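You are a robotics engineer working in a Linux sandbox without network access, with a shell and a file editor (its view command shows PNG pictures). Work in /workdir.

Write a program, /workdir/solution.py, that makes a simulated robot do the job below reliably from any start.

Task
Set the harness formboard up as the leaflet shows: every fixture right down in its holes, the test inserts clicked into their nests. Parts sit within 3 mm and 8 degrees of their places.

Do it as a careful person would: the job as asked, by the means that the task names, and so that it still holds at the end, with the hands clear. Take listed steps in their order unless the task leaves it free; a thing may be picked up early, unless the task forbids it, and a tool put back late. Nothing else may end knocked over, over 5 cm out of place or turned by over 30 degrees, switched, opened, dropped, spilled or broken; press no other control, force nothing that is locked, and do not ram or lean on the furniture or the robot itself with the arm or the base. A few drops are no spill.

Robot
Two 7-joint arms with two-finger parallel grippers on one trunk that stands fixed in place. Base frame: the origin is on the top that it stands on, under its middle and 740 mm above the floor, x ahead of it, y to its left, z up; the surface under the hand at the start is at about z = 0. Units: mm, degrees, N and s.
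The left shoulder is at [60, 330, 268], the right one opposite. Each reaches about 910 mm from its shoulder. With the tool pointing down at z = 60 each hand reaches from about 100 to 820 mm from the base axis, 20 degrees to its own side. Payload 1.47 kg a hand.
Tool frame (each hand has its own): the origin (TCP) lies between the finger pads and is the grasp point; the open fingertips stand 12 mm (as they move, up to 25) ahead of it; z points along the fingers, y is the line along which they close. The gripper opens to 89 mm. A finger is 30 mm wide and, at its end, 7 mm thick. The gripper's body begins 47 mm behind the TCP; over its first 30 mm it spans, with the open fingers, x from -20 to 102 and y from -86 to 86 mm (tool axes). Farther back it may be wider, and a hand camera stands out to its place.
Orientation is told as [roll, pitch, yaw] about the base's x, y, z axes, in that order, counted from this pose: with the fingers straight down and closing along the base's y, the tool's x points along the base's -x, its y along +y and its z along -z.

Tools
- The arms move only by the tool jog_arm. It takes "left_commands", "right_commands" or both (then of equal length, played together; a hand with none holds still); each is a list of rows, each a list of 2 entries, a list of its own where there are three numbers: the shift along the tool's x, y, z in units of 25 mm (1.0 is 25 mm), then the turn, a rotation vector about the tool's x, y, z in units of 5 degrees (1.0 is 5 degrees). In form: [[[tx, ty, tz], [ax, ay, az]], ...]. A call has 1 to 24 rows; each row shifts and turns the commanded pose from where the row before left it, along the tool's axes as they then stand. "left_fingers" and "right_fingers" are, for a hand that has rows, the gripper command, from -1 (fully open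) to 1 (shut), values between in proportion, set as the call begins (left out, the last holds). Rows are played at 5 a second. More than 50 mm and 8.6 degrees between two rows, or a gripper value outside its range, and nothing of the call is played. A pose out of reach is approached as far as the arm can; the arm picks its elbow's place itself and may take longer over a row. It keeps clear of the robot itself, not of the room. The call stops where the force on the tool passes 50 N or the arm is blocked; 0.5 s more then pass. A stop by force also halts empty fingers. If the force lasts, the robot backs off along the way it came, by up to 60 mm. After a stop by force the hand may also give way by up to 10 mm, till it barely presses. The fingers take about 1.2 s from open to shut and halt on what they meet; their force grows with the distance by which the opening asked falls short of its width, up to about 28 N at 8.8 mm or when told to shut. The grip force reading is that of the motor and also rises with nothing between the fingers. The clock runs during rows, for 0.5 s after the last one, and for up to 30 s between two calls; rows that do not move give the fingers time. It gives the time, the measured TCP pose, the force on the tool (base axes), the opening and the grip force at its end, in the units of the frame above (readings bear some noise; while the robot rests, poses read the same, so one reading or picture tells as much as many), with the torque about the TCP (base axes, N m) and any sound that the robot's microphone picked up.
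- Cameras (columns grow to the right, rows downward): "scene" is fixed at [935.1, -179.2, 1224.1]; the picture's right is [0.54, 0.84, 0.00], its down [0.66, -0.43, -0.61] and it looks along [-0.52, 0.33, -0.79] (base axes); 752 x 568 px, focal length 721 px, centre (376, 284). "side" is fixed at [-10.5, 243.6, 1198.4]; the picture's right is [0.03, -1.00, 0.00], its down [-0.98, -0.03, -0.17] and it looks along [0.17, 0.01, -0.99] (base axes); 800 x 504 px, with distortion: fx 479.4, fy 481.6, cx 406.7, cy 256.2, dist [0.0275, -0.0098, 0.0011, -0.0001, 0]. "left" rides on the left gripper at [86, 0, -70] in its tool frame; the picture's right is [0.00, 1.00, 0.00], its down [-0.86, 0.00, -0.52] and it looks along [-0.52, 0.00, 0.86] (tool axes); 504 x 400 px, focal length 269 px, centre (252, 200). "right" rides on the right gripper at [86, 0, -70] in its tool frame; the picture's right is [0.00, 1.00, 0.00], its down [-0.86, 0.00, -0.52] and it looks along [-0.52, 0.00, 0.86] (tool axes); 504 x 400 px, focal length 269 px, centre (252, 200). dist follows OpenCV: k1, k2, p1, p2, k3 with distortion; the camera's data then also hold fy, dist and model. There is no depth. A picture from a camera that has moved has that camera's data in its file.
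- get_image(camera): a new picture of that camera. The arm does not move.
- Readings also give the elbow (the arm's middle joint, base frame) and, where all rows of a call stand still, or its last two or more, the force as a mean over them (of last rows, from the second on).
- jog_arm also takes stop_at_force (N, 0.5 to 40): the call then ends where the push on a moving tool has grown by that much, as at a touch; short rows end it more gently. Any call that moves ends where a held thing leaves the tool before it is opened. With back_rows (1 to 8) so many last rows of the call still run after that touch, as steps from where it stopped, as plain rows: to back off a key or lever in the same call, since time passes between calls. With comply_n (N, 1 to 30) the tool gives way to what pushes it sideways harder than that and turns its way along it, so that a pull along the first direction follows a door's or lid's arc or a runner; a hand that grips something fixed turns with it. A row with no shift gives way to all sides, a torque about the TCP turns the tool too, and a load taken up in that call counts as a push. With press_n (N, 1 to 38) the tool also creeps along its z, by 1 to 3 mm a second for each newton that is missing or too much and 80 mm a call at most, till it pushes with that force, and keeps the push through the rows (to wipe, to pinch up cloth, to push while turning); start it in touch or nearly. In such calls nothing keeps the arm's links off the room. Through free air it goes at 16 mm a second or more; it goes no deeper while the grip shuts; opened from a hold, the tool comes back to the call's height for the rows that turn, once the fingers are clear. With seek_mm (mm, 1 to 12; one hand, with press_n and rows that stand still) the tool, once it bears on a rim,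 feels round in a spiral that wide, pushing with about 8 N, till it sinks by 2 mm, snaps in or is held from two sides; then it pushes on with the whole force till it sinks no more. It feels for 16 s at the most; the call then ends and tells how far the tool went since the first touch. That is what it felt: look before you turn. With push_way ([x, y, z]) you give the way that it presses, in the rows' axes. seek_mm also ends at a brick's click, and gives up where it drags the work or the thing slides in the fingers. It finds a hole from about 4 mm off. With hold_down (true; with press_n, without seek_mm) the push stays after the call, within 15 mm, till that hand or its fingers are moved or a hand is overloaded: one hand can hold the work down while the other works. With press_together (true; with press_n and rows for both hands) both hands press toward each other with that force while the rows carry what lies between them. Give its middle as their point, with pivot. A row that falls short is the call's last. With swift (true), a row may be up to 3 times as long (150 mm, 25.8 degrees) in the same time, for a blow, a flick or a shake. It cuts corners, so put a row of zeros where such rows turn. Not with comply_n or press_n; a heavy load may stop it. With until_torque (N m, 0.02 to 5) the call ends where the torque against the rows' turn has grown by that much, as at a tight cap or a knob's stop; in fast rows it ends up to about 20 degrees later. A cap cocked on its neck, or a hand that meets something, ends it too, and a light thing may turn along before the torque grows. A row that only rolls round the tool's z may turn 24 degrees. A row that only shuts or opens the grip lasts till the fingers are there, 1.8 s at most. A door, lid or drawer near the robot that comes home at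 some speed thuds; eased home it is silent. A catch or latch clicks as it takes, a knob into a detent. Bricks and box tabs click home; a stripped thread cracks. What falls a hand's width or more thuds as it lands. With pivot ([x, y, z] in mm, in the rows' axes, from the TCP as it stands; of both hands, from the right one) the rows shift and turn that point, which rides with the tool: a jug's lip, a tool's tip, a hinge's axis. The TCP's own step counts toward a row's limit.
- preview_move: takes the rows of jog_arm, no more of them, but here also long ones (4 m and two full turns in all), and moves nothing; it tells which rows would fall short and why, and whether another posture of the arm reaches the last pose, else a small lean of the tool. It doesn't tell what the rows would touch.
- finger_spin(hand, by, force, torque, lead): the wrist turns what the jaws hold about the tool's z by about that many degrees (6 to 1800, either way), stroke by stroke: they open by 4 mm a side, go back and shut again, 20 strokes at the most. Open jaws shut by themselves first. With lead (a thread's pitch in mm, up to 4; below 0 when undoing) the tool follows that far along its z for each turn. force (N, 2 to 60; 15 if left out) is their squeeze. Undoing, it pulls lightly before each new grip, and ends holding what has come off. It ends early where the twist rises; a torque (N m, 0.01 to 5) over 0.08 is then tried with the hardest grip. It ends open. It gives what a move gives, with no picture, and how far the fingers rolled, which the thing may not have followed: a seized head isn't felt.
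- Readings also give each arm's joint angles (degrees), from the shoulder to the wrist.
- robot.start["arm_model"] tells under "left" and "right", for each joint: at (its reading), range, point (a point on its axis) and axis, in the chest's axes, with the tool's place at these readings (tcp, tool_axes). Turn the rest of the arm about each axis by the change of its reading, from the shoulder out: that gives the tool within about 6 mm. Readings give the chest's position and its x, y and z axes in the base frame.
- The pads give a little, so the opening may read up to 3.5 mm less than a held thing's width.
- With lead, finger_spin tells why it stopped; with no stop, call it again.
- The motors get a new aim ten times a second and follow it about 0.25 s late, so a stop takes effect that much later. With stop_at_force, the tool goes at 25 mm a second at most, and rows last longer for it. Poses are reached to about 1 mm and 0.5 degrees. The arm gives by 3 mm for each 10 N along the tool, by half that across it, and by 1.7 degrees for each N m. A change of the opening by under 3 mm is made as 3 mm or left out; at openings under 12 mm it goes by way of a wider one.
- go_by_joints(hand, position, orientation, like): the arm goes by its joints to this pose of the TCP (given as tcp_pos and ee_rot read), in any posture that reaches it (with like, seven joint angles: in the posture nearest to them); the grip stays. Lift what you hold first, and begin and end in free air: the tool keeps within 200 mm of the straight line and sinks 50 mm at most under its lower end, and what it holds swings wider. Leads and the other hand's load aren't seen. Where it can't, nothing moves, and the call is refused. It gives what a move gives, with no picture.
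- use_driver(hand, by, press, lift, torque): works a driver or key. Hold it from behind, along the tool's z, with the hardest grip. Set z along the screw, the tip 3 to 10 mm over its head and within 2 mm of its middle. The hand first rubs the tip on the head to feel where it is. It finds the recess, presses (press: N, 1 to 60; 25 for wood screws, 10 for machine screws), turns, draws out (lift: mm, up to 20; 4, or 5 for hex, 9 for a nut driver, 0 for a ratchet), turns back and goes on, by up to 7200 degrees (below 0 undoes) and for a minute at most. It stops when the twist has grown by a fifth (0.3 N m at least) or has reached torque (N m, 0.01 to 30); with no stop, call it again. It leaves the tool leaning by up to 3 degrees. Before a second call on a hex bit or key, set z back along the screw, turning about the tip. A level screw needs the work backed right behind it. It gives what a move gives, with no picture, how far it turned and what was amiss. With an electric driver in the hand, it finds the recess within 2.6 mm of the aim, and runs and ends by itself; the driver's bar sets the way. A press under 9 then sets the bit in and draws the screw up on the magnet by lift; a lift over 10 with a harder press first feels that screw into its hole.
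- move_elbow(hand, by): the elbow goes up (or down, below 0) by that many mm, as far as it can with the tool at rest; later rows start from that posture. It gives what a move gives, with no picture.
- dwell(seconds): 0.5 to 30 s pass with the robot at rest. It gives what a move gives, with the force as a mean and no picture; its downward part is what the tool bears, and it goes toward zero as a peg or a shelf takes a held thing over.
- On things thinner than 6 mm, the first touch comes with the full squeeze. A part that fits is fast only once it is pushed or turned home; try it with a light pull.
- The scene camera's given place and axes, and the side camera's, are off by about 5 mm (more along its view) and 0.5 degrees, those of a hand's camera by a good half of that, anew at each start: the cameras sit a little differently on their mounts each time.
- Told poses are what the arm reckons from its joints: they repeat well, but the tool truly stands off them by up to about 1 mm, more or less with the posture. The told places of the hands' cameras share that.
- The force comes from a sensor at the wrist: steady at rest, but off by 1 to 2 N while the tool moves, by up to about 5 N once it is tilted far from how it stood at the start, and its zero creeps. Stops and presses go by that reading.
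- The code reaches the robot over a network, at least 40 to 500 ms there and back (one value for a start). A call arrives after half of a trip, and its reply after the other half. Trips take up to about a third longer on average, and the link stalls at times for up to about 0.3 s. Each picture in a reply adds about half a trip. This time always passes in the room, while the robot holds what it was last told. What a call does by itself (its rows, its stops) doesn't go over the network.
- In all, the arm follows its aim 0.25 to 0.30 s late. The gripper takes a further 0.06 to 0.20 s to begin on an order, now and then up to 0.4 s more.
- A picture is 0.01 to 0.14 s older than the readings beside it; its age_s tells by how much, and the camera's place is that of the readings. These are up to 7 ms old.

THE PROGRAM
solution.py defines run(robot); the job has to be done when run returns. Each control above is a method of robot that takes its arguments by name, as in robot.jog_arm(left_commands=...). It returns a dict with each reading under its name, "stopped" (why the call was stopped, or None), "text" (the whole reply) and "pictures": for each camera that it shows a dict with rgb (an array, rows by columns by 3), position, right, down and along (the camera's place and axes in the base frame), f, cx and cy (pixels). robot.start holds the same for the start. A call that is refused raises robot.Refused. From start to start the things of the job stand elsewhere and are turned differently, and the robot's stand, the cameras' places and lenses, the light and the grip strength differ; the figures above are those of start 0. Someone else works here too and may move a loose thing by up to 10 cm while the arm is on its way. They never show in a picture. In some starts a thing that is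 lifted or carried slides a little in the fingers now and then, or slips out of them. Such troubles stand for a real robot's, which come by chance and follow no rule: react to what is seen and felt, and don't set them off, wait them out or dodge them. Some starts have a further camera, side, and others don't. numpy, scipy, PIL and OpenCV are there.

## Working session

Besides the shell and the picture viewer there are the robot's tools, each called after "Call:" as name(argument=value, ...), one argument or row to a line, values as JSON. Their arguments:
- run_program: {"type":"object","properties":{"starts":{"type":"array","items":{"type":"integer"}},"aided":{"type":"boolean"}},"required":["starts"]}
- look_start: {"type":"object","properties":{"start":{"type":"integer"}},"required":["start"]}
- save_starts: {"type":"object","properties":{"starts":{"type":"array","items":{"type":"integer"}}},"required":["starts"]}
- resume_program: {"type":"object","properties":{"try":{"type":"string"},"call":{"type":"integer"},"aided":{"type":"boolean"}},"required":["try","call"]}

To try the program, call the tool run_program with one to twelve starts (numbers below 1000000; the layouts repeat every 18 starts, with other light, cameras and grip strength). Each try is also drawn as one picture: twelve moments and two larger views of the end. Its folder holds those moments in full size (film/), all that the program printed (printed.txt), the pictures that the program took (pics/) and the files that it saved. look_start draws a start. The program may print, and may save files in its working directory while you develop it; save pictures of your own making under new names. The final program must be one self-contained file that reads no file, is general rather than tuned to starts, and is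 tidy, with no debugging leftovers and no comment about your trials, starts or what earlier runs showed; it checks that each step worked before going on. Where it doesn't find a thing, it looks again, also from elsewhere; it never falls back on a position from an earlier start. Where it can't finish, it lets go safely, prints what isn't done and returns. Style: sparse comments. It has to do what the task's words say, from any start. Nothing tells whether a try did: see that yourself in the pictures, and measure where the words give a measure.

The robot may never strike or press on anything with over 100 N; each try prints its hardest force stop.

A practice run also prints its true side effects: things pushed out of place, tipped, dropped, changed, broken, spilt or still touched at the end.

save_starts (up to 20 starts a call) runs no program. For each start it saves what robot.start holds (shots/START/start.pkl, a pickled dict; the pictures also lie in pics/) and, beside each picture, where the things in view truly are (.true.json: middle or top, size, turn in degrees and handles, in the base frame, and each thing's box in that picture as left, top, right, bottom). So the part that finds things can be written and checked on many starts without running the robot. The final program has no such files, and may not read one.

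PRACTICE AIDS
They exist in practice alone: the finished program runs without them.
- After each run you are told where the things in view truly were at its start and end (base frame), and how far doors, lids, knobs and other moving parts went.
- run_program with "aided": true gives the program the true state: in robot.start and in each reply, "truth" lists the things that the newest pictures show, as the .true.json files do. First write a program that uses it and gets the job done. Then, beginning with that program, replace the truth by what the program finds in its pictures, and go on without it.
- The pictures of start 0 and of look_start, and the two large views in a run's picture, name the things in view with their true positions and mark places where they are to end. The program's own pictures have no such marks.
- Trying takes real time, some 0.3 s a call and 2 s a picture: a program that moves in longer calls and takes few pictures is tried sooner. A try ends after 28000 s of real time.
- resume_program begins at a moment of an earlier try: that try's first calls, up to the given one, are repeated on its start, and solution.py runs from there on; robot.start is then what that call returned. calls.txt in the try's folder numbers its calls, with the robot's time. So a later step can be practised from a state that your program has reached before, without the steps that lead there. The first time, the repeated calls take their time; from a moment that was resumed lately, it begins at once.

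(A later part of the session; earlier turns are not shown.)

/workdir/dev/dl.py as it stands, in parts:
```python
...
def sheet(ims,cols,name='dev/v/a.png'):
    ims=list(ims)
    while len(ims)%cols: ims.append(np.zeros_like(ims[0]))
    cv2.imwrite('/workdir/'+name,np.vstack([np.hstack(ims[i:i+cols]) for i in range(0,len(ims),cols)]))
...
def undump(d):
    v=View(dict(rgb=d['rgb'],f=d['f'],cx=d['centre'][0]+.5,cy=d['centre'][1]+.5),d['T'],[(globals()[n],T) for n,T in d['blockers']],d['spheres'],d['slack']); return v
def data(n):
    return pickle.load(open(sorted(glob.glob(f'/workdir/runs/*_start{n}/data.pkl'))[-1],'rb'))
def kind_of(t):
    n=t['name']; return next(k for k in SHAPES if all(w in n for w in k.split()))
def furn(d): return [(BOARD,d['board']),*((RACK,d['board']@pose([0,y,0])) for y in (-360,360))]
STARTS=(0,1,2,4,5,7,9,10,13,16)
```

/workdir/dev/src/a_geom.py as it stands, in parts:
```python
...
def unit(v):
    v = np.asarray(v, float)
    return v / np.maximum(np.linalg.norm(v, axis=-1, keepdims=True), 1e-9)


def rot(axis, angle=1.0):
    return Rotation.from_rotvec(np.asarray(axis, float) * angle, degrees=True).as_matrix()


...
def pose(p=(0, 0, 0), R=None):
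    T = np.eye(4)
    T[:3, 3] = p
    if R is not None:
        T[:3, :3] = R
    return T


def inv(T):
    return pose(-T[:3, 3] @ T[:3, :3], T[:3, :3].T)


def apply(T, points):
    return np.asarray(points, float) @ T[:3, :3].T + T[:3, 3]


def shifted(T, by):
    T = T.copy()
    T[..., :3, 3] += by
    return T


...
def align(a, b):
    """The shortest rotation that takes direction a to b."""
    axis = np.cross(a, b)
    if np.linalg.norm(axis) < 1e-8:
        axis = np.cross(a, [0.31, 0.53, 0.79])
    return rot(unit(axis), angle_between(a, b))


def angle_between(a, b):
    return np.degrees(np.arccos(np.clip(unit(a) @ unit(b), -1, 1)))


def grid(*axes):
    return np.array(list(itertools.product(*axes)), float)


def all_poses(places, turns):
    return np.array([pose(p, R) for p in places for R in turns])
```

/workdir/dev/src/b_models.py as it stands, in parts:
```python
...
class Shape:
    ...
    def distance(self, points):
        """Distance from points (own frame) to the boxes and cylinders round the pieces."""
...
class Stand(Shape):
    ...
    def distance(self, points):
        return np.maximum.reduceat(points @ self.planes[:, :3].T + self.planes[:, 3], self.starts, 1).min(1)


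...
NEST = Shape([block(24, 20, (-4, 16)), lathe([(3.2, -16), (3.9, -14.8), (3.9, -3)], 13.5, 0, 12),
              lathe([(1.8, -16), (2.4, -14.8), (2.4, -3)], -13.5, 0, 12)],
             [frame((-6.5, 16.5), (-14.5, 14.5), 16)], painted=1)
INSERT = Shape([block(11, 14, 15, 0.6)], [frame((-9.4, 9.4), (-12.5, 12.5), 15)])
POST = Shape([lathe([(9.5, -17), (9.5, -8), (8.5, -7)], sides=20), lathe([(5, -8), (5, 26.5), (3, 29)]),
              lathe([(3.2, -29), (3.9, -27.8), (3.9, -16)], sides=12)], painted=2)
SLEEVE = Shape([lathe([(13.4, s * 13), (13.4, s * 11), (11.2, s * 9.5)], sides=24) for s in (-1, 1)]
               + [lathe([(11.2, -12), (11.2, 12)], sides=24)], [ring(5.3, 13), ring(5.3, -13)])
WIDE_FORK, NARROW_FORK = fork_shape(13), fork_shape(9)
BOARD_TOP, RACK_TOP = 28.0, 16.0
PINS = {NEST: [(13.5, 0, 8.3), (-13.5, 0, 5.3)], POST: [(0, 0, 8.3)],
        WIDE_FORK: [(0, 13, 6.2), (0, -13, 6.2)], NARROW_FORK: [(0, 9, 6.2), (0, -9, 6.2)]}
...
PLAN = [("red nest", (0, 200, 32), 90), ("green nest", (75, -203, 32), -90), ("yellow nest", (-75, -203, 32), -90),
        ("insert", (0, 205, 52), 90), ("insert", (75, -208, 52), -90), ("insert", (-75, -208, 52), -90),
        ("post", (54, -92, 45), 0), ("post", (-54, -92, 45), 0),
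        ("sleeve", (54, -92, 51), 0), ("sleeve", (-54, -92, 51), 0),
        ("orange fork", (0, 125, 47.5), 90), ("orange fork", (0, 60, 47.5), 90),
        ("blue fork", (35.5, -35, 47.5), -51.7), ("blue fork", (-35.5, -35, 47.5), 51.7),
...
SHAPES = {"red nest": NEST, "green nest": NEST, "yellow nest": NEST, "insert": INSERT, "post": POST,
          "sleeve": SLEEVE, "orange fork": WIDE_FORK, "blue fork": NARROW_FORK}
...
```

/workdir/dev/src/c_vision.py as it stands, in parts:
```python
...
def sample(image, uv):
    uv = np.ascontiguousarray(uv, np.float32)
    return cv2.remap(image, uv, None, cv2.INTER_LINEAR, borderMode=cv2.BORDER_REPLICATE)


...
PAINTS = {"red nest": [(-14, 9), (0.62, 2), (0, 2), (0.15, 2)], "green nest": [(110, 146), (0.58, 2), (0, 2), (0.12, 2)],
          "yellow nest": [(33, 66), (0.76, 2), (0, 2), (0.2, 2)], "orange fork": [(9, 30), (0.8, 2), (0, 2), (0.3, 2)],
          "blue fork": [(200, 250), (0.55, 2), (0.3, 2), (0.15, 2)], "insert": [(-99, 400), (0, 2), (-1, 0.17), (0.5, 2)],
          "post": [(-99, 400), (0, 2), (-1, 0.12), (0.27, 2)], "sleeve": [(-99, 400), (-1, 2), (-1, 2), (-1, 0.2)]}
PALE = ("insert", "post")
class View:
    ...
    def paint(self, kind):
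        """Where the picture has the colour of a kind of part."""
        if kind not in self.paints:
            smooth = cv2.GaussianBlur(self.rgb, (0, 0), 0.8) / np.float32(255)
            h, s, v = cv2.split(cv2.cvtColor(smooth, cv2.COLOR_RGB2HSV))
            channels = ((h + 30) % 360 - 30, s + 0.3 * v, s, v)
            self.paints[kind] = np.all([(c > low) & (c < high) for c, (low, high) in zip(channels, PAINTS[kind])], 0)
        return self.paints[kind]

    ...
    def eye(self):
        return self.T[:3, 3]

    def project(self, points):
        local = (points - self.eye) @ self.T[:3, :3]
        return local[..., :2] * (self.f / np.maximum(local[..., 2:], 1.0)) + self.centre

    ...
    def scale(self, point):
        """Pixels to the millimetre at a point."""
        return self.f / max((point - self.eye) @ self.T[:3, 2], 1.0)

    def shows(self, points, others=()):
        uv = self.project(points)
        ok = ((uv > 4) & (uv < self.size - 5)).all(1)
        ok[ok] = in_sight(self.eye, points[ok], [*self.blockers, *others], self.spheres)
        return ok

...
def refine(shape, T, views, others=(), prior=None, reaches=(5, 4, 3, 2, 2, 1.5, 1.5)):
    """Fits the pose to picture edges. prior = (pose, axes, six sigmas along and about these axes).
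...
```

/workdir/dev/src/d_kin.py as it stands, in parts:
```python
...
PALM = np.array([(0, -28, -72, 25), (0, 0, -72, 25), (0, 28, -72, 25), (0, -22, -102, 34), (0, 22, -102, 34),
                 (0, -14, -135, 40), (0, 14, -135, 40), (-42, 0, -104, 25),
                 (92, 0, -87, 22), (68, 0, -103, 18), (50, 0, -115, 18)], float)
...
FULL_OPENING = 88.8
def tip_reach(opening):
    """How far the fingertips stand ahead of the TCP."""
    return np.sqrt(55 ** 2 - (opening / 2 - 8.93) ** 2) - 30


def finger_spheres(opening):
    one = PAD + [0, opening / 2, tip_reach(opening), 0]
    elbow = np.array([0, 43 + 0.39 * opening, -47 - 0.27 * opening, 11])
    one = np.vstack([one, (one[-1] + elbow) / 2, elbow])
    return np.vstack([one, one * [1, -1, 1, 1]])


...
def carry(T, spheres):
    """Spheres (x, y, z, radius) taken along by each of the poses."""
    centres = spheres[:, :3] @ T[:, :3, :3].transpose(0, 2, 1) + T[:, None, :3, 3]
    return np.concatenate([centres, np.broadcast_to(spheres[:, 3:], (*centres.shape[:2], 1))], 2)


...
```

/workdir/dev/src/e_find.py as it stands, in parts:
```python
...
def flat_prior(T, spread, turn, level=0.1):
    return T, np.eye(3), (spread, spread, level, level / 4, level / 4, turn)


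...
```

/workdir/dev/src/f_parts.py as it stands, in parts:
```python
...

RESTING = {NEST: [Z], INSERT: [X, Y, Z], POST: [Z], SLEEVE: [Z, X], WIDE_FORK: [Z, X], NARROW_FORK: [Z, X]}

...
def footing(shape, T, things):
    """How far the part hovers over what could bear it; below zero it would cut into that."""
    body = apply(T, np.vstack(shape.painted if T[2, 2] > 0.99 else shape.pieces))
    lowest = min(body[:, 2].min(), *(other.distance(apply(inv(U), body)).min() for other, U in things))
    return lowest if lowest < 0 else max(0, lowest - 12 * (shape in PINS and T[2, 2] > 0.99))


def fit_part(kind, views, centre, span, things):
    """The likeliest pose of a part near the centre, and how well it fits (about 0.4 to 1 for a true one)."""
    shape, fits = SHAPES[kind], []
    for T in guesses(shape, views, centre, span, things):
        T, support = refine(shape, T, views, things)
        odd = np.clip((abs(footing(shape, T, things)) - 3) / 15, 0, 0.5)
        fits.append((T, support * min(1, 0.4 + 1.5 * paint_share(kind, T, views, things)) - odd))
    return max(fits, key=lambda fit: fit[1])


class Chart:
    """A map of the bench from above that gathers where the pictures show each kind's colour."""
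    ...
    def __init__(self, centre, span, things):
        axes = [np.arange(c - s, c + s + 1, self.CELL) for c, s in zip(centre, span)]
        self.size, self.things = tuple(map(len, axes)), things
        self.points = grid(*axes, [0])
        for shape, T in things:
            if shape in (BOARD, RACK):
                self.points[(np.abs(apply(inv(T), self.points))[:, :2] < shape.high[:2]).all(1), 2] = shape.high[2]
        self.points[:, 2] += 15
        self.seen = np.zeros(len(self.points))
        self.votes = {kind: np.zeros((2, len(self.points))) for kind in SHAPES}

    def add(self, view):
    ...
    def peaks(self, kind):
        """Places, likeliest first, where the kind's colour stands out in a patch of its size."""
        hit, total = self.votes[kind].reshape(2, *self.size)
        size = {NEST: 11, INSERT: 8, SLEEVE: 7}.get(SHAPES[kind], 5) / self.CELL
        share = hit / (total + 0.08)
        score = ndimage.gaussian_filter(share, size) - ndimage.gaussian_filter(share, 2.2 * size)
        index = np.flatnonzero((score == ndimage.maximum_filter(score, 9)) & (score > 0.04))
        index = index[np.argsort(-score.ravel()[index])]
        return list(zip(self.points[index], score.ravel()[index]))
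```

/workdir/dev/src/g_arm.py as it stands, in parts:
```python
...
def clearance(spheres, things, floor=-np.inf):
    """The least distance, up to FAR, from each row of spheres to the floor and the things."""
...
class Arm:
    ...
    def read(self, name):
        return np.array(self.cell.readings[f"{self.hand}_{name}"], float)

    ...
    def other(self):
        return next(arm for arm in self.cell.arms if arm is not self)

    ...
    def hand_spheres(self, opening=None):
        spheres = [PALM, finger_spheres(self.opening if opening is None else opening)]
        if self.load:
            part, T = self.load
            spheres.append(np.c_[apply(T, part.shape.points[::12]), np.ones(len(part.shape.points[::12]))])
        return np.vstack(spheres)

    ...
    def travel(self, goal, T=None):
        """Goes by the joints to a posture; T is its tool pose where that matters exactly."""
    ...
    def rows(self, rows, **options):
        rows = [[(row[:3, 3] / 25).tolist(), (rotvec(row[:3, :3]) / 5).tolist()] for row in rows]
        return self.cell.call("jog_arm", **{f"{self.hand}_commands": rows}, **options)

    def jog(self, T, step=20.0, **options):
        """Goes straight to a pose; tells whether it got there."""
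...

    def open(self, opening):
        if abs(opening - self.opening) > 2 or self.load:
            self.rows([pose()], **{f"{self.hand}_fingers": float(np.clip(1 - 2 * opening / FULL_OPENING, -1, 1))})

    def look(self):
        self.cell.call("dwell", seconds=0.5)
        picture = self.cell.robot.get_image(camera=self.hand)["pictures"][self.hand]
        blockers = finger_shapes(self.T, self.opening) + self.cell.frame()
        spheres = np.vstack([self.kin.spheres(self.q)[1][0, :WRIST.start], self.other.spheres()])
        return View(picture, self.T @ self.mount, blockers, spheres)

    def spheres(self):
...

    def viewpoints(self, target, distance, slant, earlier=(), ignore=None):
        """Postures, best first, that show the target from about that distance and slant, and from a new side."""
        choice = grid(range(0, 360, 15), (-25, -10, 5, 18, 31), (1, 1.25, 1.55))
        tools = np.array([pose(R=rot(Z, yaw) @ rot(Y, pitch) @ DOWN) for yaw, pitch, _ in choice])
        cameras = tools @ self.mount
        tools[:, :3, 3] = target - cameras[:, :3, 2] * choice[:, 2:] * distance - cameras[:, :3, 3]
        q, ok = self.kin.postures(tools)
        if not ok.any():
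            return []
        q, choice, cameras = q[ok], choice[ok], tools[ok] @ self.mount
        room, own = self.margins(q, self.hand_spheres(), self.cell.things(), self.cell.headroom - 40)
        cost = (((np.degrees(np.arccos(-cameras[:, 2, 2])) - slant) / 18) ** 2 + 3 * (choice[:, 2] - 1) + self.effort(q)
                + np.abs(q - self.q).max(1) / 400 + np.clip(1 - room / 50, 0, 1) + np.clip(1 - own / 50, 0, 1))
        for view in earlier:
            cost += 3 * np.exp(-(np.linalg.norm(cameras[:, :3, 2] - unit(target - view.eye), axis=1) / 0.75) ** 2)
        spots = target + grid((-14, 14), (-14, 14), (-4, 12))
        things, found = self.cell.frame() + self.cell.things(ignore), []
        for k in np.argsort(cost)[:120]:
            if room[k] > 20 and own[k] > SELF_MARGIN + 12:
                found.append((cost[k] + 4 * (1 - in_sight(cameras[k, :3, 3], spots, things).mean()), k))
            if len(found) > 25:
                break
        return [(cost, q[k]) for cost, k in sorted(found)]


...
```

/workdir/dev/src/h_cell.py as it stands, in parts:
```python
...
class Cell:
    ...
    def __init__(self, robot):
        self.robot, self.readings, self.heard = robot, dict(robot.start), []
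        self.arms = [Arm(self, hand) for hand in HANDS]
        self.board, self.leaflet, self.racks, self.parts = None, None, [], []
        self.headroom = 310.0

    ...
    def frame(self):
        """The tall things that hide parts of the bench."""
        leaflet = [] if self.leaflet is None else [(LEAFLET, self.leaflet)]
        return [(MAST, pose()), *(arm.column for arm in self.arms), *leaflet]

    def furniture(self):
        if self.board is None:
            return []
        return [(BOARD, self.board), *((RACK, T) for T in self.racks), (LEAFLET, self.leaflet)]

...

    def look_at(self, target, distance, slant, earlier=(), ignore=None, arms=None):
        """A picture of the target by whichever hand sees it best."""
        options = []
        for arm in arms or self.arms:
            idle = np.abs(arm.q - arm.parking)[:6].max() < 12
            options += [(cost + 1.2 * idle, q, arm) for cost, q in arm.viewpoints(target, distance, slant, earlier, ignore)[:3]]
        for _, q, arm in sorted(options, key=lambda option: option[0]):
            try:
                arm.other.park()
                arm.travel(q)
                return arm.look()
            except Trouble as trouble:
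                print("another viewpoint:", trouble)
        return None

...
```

View /workdir/dev/v/a.png

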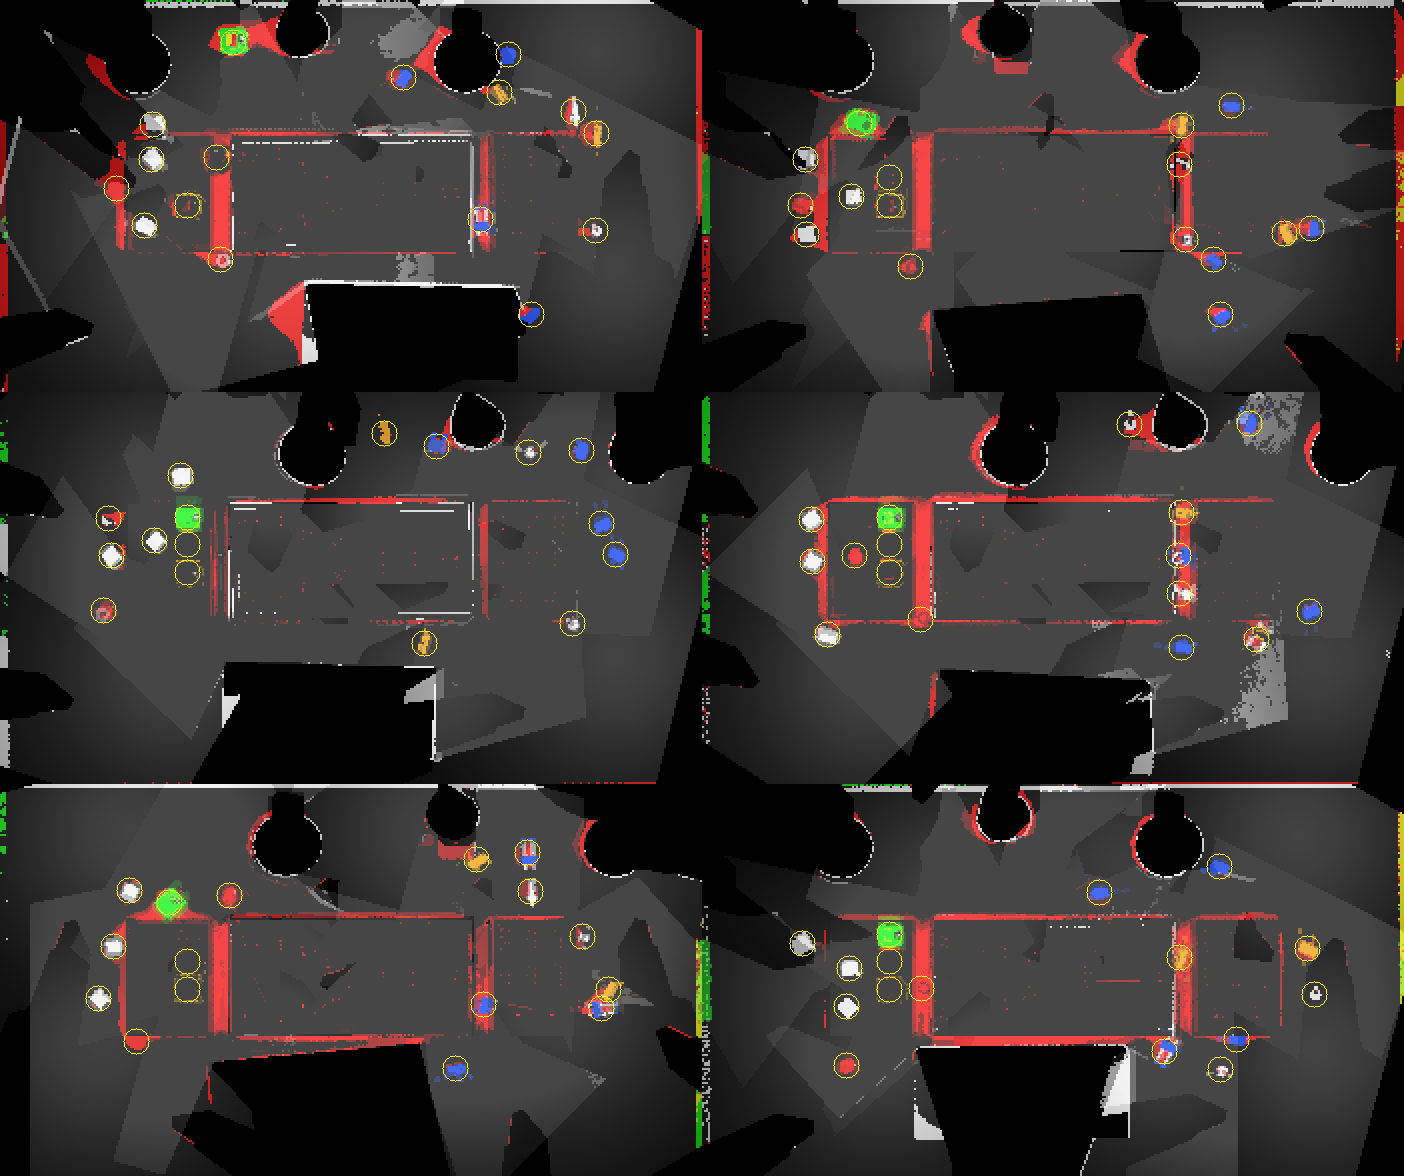

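```bash
cd /workdir && python - <<'E'
p='/workdir/dev/src/c_vision.py'; s=open(p).read()
s=s.replace("channels = ((h + 30) % 360 - 30, s + 0.3 * v, s, v)","channels = ((h + 30) % 360 - 30, s + 0.3 * v, s * v / (v + 0.04), v)")
s=s.replace('"sleeve": [(-99, 400), (-1, 2), (-1, 2), (-1, 0.2)]','"sleeve": [(-99, 400), (-1, 2), (-1, 0.14), (-1, 0.33)]').replace('(-1, 0.12), (0.27, 2)]','(-1, 0.11), (0.3, 2)]')
open(p,'w').write(s)
E
cat > /tmp/t7.py <<'E'
exec(open('/workdir/dev/dl.py').read())
def best_views(p,vs,F,count=3):
    c=[(np.linalg.norm(v.eye-p),k) for k,v in enumerate(vs) if v.shows(p+grid((-8,8),(-8,8),[5]),F).mean()>.7]
    c.sort(); return [vs[k] for dd,k in c[:count] if dd<1.6*c[0][0]]
for n in STARTS:
    d=data(n); t0=time.time(); F=furn(d)
    ch=Chart([335,d['board'][1,3]],(375,655),F); vs=[undump(v) for v in d['survey']]
    for v in vs: ch.add(v)
    print(n,end=' ')
    for k in SHAPES:
        tr=[np.array(t['centre']) for t in d['truth'] if 'leaf' not in t['name'] and kind_of(t)==k]; pk=ch.peaks(k); hit=set(); s=''; extra=0
        for p,sc in pk[:14]:
            if len(hit)==len(tr): extra+=1
            if extra>2: break
            bv=best_views(p,vs,F)
            if not bv: continue
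            T,f=fit_part(k,bv,p+[0,0,5],16,F)
            ds=[np.linalg.norm(T[:3,3]-t) for t in tr]; j=int(np.argmin(ds))
            if ds[j]<15: hit.add(j); s+=' *%d/%d(%d)'%(sc*100,f*100,ds[j])
            else: s+=' %d/%d'%(sc*100,f*100)
        print(k[:3]+':'+s[:110],*(['MISS',tr[j]] for j in range(len(tr)) if j not in hit),end='; ')
    print(round(time.time()-t0))
E
python /tmp/t7.py
```

```text
0 red: *43/91(1); gre: *37/89(1); yel: *39/91(0) 10/12; ins: *46/90(4) *45/87(0) *45/91(1) 42/0 36/56; pos: *46/80(0) *38/78(2) 33/48; sle: *43/81(0) *39/84(1) 19/-4 12/41; ora: *34/81(2) *30/82(1) *26/82(0) *24/82(0) 10/12; blu: *36/73(0) *36/79(0) *35/78(0) *34/77(1) 11/27 10/14; 18
1 red: *40/60(3); gre: *31/86(1); yel: *19/62(0); ins: 45/28 *44/86(2) *41/83(3) 37/80 23/20 22/48 22/53 22/17 20/10 20/69 19/16 18/19 17/38 ['MISS', array([ 188., -294.,   11.])]; pos: *40/64(3) 33/42 33/33 33/40 31/67 31/37 29/28 29/8 29/27 29/33 28/31 *28/78(3); sle: *45/56(1) *42/52(2) 35/2 22/33; ora: *38/72(1) *32/75(1) 13/13; blu: *42/70(1) *37/74(6) *36/73(6) *31/71(1) 22/29; 17
2 red: *44/76(0); gre: *37/77(1); yel: *33/78(0); ins: *46/82(1) *44/82(4) *39/58(10) 38/17 23/30; pos: 33/40 33/37 *32/58(1) 30/46 24/58 17/50 16/19 16/25 14/24 14/37 ['MISS', array([268., 356.,  21.])]; sle: *35/67(3) *31/67(2) 26/4 24/9; ora: *37/51(2) *36/59(1) *35/57(1) 14/15; blu: *39/58(0) *38/46(1) *37/52(0) *37/57(1) 6/24; 16
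4 red: *43/89(0); gre: *40/91(0); yel: *43/89(0); ins: 45/51 *44/89(0) *44/79(8) 37/41 36/58 35/-13 34/50 32/15 24/-7 23/26 20/-6 11/23 11/61 ['MISS', array([ 126., -692.,   11.])]; pos: *37/73(1) *36/76(1) 33/29 33/31; sle: *44/69(0) *41/80(1) 19/20 13/-22; ora: *41/85(0) *37/80(1) *11/19(9) *10/19(9); blu: *37/72(0) *35/70(2) *34/73(2) *31/72(1) 29/28 13/22; 17
5 red: *44/88(0); gre: *43/90(0); yel: *45/84(1); ins: *44/86(2) *44/88(1) *43/87(1) 42/6 28/15; pos: *42/66(1) *36/69(1) 32/29 30/23; sle: *44/70(2) *42/78(2) 14/9; ora: *40/77(2) *36/77(0) *36/77(2) 15/16; blu: *36/71(1) *34/69(0) *34/75(0) *30/65(2) *28/65(2) 9/19; 15
7 red: *43/91(2); gre: *43/92(1); yel: *40/90(1); ins: *46/90(2) *44/87(3) *44/89(2) 31/33 31/5; pos: *45/90(3) 32/23 30/28 30/34 *29/74(2) 26/40 26/62; sle: *42/78(2) *42/83(2) 18/17 14/17; ora: *40/65(8) *38/65(8) *14/48(0) *14/46(0) 7/13; blu: *39/65(14) *35/60(0) *35/66(0) *17/24(4) 9/24 *8/20(13); 17
9 red: *44/83(0); gre: *42/93(0); yel: *41/90(0); ins: *46/91(3) *44/92(1) *43/92(0) 37/79 33/58; pos: *42/55(1) *38/65(4) 33/35; sle: *42/68(1) *42/78(0) 18/13 14/16; ora: *40/61(4) *38/59(1) *38/62(3) *37/64(2); blu: *34/63(0) *34/54(4) *33/67(0) *32/61(1) 9/25; 13
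10 red: *43/70(0); gre: *43/76(0); yel: *37/74(1); ins: *45/76(1) *45/77(2) *41/77(2) 36/-49 36/-49; pos: *38/47(1) 32/26 *31/68(6) 29/13 28/30; sle: *42/54(0) *38/87(5) 28/12 18/23; ora: *31/53(0) *18/57(0) 10/9 9/14; blu: *35/51(1) *35/55(1) *35/60(1) *34/59(0) *18/21(13) 12/35; 17
13 red: *44/86(0); gre: *40/84(1); yel: *37/84(0); ins: *46/84(2) *45/86(2) *44/84(1) 29/6; pos: *40/67(1) *32/65(1) 31/28 31/26; sle: 45/81 *30/78(1) 25/21 23/3 9/18 9/18 9/14 8/14 8/15 8/19 7/8 6/10 6/18 6/20 ['MISS', array([ 455., -627.,   13.])]; ora: *38/78(1) *37/75(1) *36/75(1) 12/14; blu: *40/74(1) *37/67(1) *34/71(1) *33/67(4) *20/20(11) 19/19; 21
16 red: *43/75(1); gre: *41/73(0); yel: *42/71(0); ins: *45/62(13) *44/79(1) *39/83(3) 31/40 28/64; pos: *34/76(3) *32/60(2) 30/16 30/40; sle: *45/72(1) *44/52(1) 18/23 18/42; ora: *35/73(0) *34/74(0) *34/71(1) *33/70(1) 11/28; blu: *40/68(7) *39/79(1) *36/60(0) *34/61(0) 24/35 *22/79(1); 16
```

```bash
cd /workdir && cat >> dev/src/f_parts.py <<'E'


def squared(shape, T, views, things):
    """The pose set square on a level top, where the pictures bear that out."""
    up = T[2, :3]
    axis = np.sign(up) * (np.abs(up) == np.abs(up).max())
    if shape is SLEEVE and abs(up[2]) < 0.5:
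        axis = unit(up * [1, 1, 0])
    level = pose(T[:3, 3], align(T[:3, :3] @ axis, Z) @ T[:3, :3])
    tops = np.array([0, RACK_TOP, BOARD_TOP] + [RACK_TOP - 12] * (shape in PINS and axis[2] > 0))
    rise = min(tops - apply(level, shape.vertices)[:, 2].min(), key=abs)
    if angle_between(up, axis) > 4.5 or abs(rise) > 3.5:
        return T
    level = shifted(level, Z * rise)
    level, support = refine(shape, level, views, things, flat_prior(level, 5, 10, 0.3), (3, 2, 1.5, 1.5))
    return level if support > refine(shape, T, views, things, reaches=[1.5])[1] - 0.12 else T
E
cat > /tmp/t9.py <<'E'
exec(open('/workdir/dev/dl.py').read())
fits=pickle.load(open('/tmp/fits.pkl','rb')); rows=[]
for n in STARTS:
    d=data(n); F=furn(d)
    for (t,vs),(k,T,f,e) in zip(d['close'],fits[n]):
        if k!='insert': continue
        vs=[undump(v) for v in vs]; T2=squared(INSERT,T,vs,F); T=T2
        for v in vs:
            for ax in range(3):
                for sg in (1,-1):
                    nrm=np.eye(3)[ax]*sg; c=apply(T,nrm*INSERT.high); cs=unit(v.eye-c)@T[:3,:3]@nrm
                    if cs<.25: continue
                    a,b=np.delete(np.eye(3)*INSERT.high,ax,0); s=np.linspace(-.68,.68,16)
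                    P=apply(T,nrm*INSERT.high+s[:,None,None]*a+s[None,:,None]*b)
                    if v.shows(P.reshape(-1,3),F).mean()<.9: continue
                    patch=sample(v.rgb,v.project(P)).astype(np.float32); g=patch.mean(2)
                    A=np.c_[np.ones(256),grid(s,s)]; res=g.ravel()-A@np.linalg.lstsq(A,g.ravel(),rcond=None)[0]
                    gold=np.percentile((patch[...,0]-patch[...,2])/(patch[...,0]+20),(20,90))
                    rows.append((res.std()/(g.mean()+20),gold[1]-gold[0],g.mean(),cs,ax,n,patch))
rows.sort(key=lambda r:-r[0]); ims=[]
for r in rows[:72]:
    im=cv2.resize(r[6][...,::-1].astype(np.uint8),(96,96),interpolation=cv2.INTER_CUBIC); im=cv2.copyMakeBorder(im,0,34,0,4,0)
    cv2.putText(im,'%.3f %.2f'%r[:2],(0,110),0,.42,(255,255,255)); cv2.putText(im,'c%.2f a%d s%d'%r[3:6],(0,126),0,.42,(255,255,255)); ims.append(im)
sheet(ims,18); print(len(rows))
E
python /tmp/t9.py
```

```text
138
```

View /workdir/dev/v/a.png

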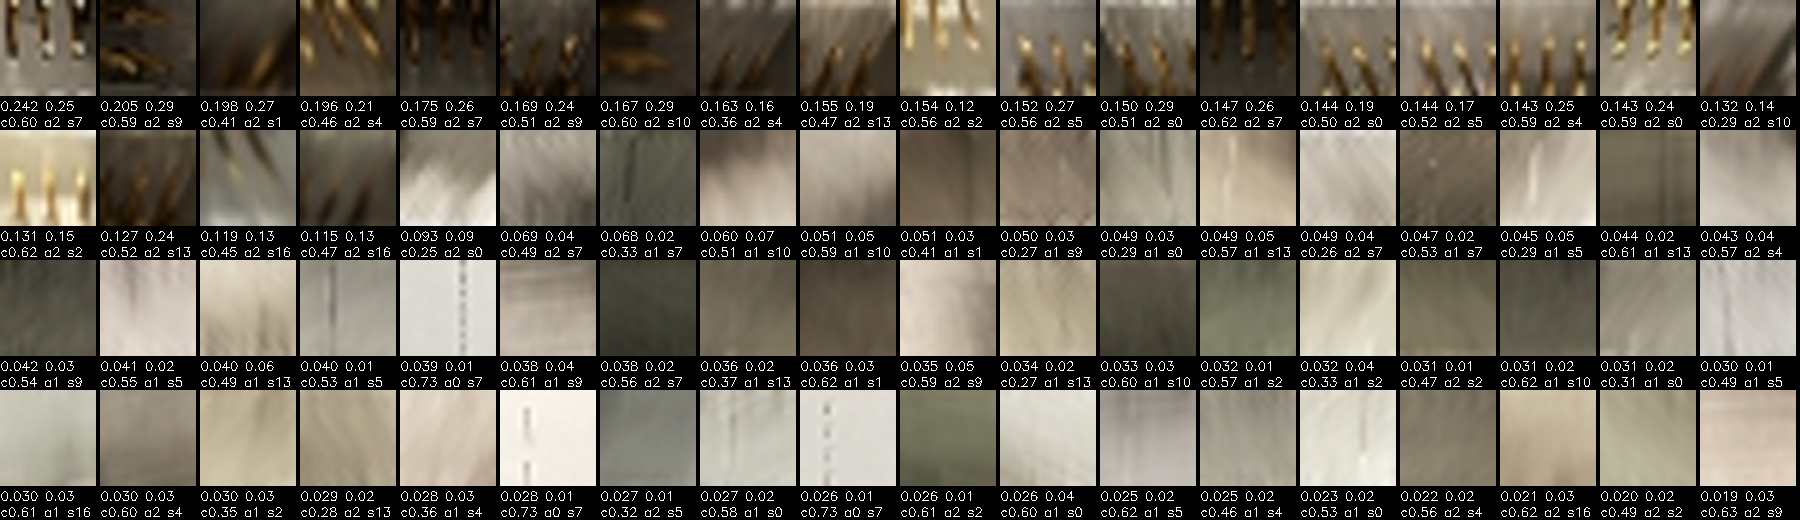

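```bash
cd /workdir
cat >> dev/src/f_parts.py <<'E'


def openness(T, face, views, things):
    """How much an insert's face (own-frame normal) looks like the open end with its pins; None if it is not in sight."""
    a, b = np.diag(INSERT.high)[face == 0]
    across = grid(*[np.linspace(-0.68, 0.68, 16)] * 2)
    points, ramp = apply(T, face * INSERT.high + across @ [a, b]), np.c_[np.ones(len(across)), across]
    values = []
    for view in views:
        facing = unit(view.eye - points.mean(0)) @ T[:3, :3] @ face
        if facing > 0.4 and view.scale(T[:3, 3]) > 0.75 and view.shows(points, things).mean() > 0.9:
            patch = sample(view.rgb, view.project(points)[None])[0].astype(float)
            grey, gold = patch.mean(1), (patch[:, 0] - patch[:, 2]) / (patch[:, 0] + 20)
            grain = (grey - ramp @ np.linalg.lstsq(ramp, grey, rcond=None)[0]).std() / (grey.mean() + 20)
            values.append(grain + np.ptp(np.percentile(gold, (20, 90))))
    return np.mean(values) if values else None


class Part:
    def __init__(self, kind, T, fit):
        self.kind, self.shape, self.T, self.fit, self.slot = kind, SHAPES[kind], T, fit, None

    @property
    def place(self):
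        return self.T[:3, 3]

    def overlaps(self, other):
        inner = apply(inv(other.T) @ self.T, self.shape.points)
        return np.linalg.norm(self.place - other.place) < 12 or (other.shape.distance(inner) < -1).mean() > 0.1
E
python - <<'E'
p='/workdir/dev/src/f_parts.py'; s=open(p).read()
s=s.replace("odd = np.clip((abs(footing(shape, T, things)) - 3) / 15, 0, 0.5)","odd = np.clip((abs(footing(shape, T, things)) - 2.5) / 12, 0, 0.5)")
s=s.replace('''        self.seen = np.zeros(len(self.points))
''','''        self.seen = np.zeros(len(self.points))
''')
s=s.replace('''        return list(zip(self.points[index], score.ravel()[index]))
''','''        return self.points[index]

    def next_target(self, interest, blur):
        """The middle of the least seen stretch; interest in it fades."""
        need = ndimage.gaussian_filter((interest * np.exp(-self.seen)).reshape(self.size), blur / self.CELL, mode="constant")
        target = self.points[(need.ravel() * (interest > 0)).argmax()]
        interest *= 1 - 0.6 * np.exp(-np.sum((self.points - target) ** 2, 1) / (2 * blur) ** 2)
        return target
''')
s=s.replace("RESTING = {","OPEN_END = 0.19\nRESTING = {")
open(p,'w').write(s)

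p='/workdir/dev/src/g_arm.py'; s=open(p).read()
s=s.replace("def viewpoints(self, target, distance, slant, earlier=(), ignore=None):","def viewpoints(self, target, distance, slant, earlier=(), ignore=None, facing=None):")
s=s.replace('''        spots = target + grid((-14, 14), (-14, 14), (-4, 12))
''','''        if facing is not None:
            cost += 12 * np.clip(0.7 + cameras[:, :3, 2] @ facing, 0, 1)
        spots = target + grid((-14, 14), (-14, 14), (-4, 12))
''')
s=s.replace('''    def open(self, opening):
        if abs(opening - self.opening) > 2 or self.load:
            self.rows([pose()], **{f"{self.hand}_fingers": float(np.clip(1 - 2 * opening / FULL_OPENING, -1, 1))})
''','''    def open(self, opening):
        self.rows([pose()], **{f"{self.hand}_fingers": float(np.clip(1 - 2 * opening / FULL_OPENING, -1, 1))})

    def rise(self):
        """Goes straight up, gently at first, until the hand and its load are over everything on the bench."""
        missing = self.cell.headroom - (carry(self.T[None], self.hand_spheres())[0] @ [0, 0, 1, -1]).min()
        if missing < 10:
            return True
        top = shifted(self.aim, Z * missing)
        return self.jog(shifted(self.aim, Z * min(missing, 22)), 5, stop_at_force=20) and self.jog(top, 15)
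''')
open(p,'w').write(s)

p='/workdir/dev/src/h_cell.py'; s=open(p).read()
s=s.replace("self.headroom = 310.0","self.headroom, self.views = 310.0, []")
s=s.replace("def look_at(self, target, distance, slant, earlier=(), ignore=None, arms=None):","def look_at(self, target, distance, slant, earlier=(), ignore=None, arms=None, facing=None):")
s=s.replace("""            options += [(cost + 1.2 * idle, q, arm) for cost, q in arm.viewpoints(target, distance, slant, earlier, ignore)[:3]]""",
"""            postures = arm.viewpoints(target, distance, slant, earlier, ignore, facing)[:3]
            options += [(cost + 1.2 * idle, q, arm) for cost, q in postures]""")
s=s.replace("""                arm.travel(q)
                return arm.look()
""","""                arm.travel(q)
                self.views.append(arm.look())
                return self.views[-1]
""")
s+='''
    def showing(self, point, distance):
        """The pictures, nearest first, that show a point from within that distance."""
        spots, things = point + grid((-8, 8), (-8, 8), [5]), self.things()
        views = sorted(self.views, key=lambda view: np.linalg.norm(view.eye - point))
        return [view for view in views
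                if np.linalg.norm(view.eye - point) < distance and view.shows(spots, things).mean() > 0.7]

    def inspect(self, kind, centre):
        """Fits a part near the centre to close pictures from different sides."""
        views, things = self.showing(centre, 300)[:3], self.things()
        for _ in range(3):
            if any(angle_between(a.eye - centre, b.eye - centre) > 50 for a, b in itertools.combinations(views, 2)):
                break
            views += filter(None, [self.look_at(centre, 220, 42, views)])
        if not views:
            return None
        T, fit = fit_part(kind, views, centre, 16, things)
        if np.abs(T[:3, 3] - centre).max() > 12 or fit < 0.45:
            T, fit = max((T, fit), fit_part(kind, views, T[:3, 3], 12, things), key=lambda found: found[1])
        note("inspect", kind, centre, "->", T[:3, 3], round(fit, 2), len(views))
        if fit < 0.33:
            return None
        T = squared(SHAPES[kind], T, views, things)
        return Part(kind, self.find_mouth(T, views) if kind == "insert" else T, fit)

    def find_mouth(self, T, views):
        """The insert's pose with its z through the open end."""
        faces, things = [Z, -Z, Y, -Y], self.things()
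        for wanted in faces + [None]:
            values = [openness(T, face, views, things) for face in faces]
            if wanted is None or max(value or 0 for value in values) > OPEN_END + 0.04:
                break
            if openness(T, wanted, views, things) is None and T[2, :3] @ wanted > -0.5:
                normal = T[:3, :3] @ wanted
                views += filter(None, [self.look_at(T[:3, 3], 210, 48 * (1 - abs(normal[2])), facing=normal)])
        note("mouth", [value and round(value, 2) for value in values])
        mouth = faces[np.argmax([OPEN_END if value is None else value for value in values])]
        T = T @ pose(R=np.c_[X, np.cross(mouth, X), mouth])
        return squared(INSERT, refine(INSERT, T, views, things)[0], views, things)

    def missing(self, kind):
        return sum(name == kind for name, _, _ in PLAN) - sum(part.kind == kind for part in self.parts)

    def gather(self, kind, chart, tried, least):
        """Takes a closer look at the likeliest places of a kind's missing parts."""
        def fresh(point):
            return all(np.linalg.norm((point - p)[:2]) > 14 for p in tried + [part.place for part in self.parts])

        wanted, rough, found = self.missing(kind), [], []
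        for point in [point for point in chart.peaks(kind) if fresh(point)][:8 + 2 * wanted]:
            views = self.showing(point, 600)[:3]
            if views:
                rough.append(Part(kind, *fit_part(kind, views, point + 5 * Z, 16, self.things())))
        for guess in sorted(rough, key=lambda part: -part.fit):
            if guess.fit < least or sum(part.fit > 0.55 for part in found) >= wanted:
                break
            if fresh(guess.place) and not any(guess.overlaps(other) for other in self.parts):
                tried.append(guess.place)
                part = self.inspect(kind, guess.place)
                if part and not any(part.overlaps(other) for other in self.parts):
                    found.append(part)
                    self.parts.append(part)
        for part in sorted(found, key=lambda part: -part.fit)[wanted:]:
            self.parts.remove(part)

    def survey(self, near=None):
        """Looks over the bench, beginning near a place if one is given, until no part is missing."""
        self.views, tried = [], {kind: [] for kind in SHAPES}
        chart = Chart([335, self.board[1, 3]], (375, 655), self.furniture())
        spheres = np.c_[chart.points, np.zeros(len(chart.points))][:, None]
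        interest = (clearance(spheres, self.frame()) > 5) * np.where(np.abs(chart.points[:, 2] - BOARD_TOP - 15) < 1, 0.4, 1)
        interest *= np.exp(-(((chart.points - self.board[:3, 3]) / [330, 640, 999]) ** 4).sum(1))
        if near is not None:
            interest = (interest > 0) * (0.03 * interest + np.exp(-np.sum((chart.points - near) ** 2, 1) / 130 ** 2))
        for attempt, shots in enumerate((9, 4, 5, 5, 5) if near is None else (2, 3, 7, 5, 5)):
            for _ in range(shots):
                target = chart.next_target(interest, 90 if shots > 6 else 40)
                view = self.look_at(target, 340, 12 + 6 * attempt, self.showing(target, 450)[:3])
                if view:
                    chart.add(view)
            for kind in sorted(SHAPES, key=lambda kind: PAINTS[kind][1][0], reverse=True):
                if self.missing(kind):
                    self.gather(kind, chart, tried[kind], 0.3 - 0.05 * attempt)
            if not any(map(self.missing, SHAPES)):
                return
'''
open(p,'w').write(s)
E
cat > dev/src/i_grips.py <<'E'


# ---------------------------------------------------------------- ways to hold a part

def patch(x, y, z):
    """Points a millimetre apart over (low, high) ranges; a single number is a half size."""
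    return grid(*[np.arange(-s, s + 0.1) if np.isscalar(s) else np.arange(s[0], s[1] + 0.1) for s in (x, y, z)])


def fork_faces(span):
    ends = np.vstack([patch(2, (y - 2, y + 2), 0) for y in (-span, span)])
    return [(X, 16, patch(0, span + 4.5, (-18, -7)), 0), (Y, 2 * span + 12, patch(6.5, 0, (-18, -7)), 0), (Z, 63, ends, 1.5)]


# Where the pads may bear: closing direction, width, the points of the two faces, and a cost.
FACES = {NEST: [(s * Y, 40, patch(23, 0, (-3, 15)), 0) for s in (1, -1)] + [(s * X, 48, patch(0, 19, (-3, 15)), 0) for s in (1, -1)],
         INSERT: [(X, 22, patch(0, 13, 14), 0), (Y, 28, patch(10, 0, 14), 0), (Z, 30, patch(10, 13, 0), 0.5)],
         POST: [(Y, 10, patch(0, 0, (-6, 26)), 0), (Y, 19, patch(0, 0, (-16.5, -8.5)), 0), (Z, 58, patch(3, 3, 0), 2)],
         SLEEVE: [(Y, 26.8, patch(0, 0, 12.5), 0), (Z, 26, patch(9, 9, 0), 0.5)],
         WIDE_FORK: fork_faces(13), NARROW_FORK: fork_faces(9)}


def likenesses(shape, T):
    """The poses that look the same as T."""
    if shape in (POST, SLEEVE) and abs(T[2, 2]) < 0.995:
        side = unit(np.cross(Z, T[:3, 2]))
        T = pose(T[:3, 3], np.c_[np.cross(side, T[:3, 2]), side, T[:3, 2]])
    turns = [rot(Z, spin) for spin in range(0, 360, {NEST: 360, POST: 15, SLEEVE: 15}.get(shape, 180))]
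    return T @ all_poses([(0, 0, 0)], turns + [R @ rot(Y, 180) for R in turns if shape is SLEEVE])


class Grips:
    """Tool poses in a part's frame with their widths and costs. Those of one family differ only in place."""

    def __init__(self, rows):
        self.poses, self.widths, self.costs, self.families = map(np.array, zip(*rows))
        self.lowest = np.array([(carry(H[None], finger_spheres(width))[0] @ [0, 0, 1, -1]).min()
                                for H, width, _, _ in rows])


def grips_of(shape):
    rows = []
    for number, ((y, width, points, extra), pitch) in enumerate(itertools.product(FACES[shape], range(0, 181, 15))):
        z = rot(y, pitch) @ (X if y[2] else -Z)
        x = np.cross(y, z)
        u, v, hand = points @ x, points @ z, np.vstack([finger_spheres(width), PALM])
        for side, depth in grid(np.arange(-12, 13, 4), np.arange(4, 29, 2)):
            side, tip = side + u.mean(), v.min() + depth
            held = (np.abs(u - side) < 14.5) & (v < tip - 0.7)
            spread = np.sqrt(u[held].var() + v[held].var()) if held.any() else 0
            H = pose(side * x + (tip - tip_reach(width)) * z, np.c_[x, y, z])
            if spread > 2.1 and clearance(carry(H[None], hand), [(shape, pose())])[0] > -0.3:
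                lever = np.linalg.norm(points[held].mean(0)[:2])
                cost = extra + 4 / spread + lever / 25 + abs(u[held].mean() - side) / 30 + 0.02 * max(0, 12 - depth)
                rows += [(H @ pose(R=rot(Z, 180 * flip)), width, cost, 2 * number + flip) for flip in (0, 1)]
    return Grips(rows)
E
cat > /tmp/t10.py <<'E'
exec(open('/workdir/dev/dl.py').read())
for k in ('red nest','insert','post','sleeve','orange fork','blue fork'):
    t=time.time(); g=grips_of(SHAPES[k]); print(k,len(g.poses),len(set(g.families)),round(time.time()-t,1),np.percentile(g.costs,(0,10,50,90)))
E
python /tmp/t10.py
```

```text
red nest 8832 104 0.9 [0.39 0.62 1.09 1.98]
insert 6810 78 0.6 [0.35 0.6  1.09 1.89]
post 5174 74 0.6 [0.45 0.9  1.95 3.89]
sleeve 4360 52 0.5 [0.53 0.69 1.26 1.95]
orange fork 4974 78 0.7 [0.39 0.75 1.12 2.07]
blue fork 5646 78 0.8 [0.46 0.75 1.19 2.21]
```

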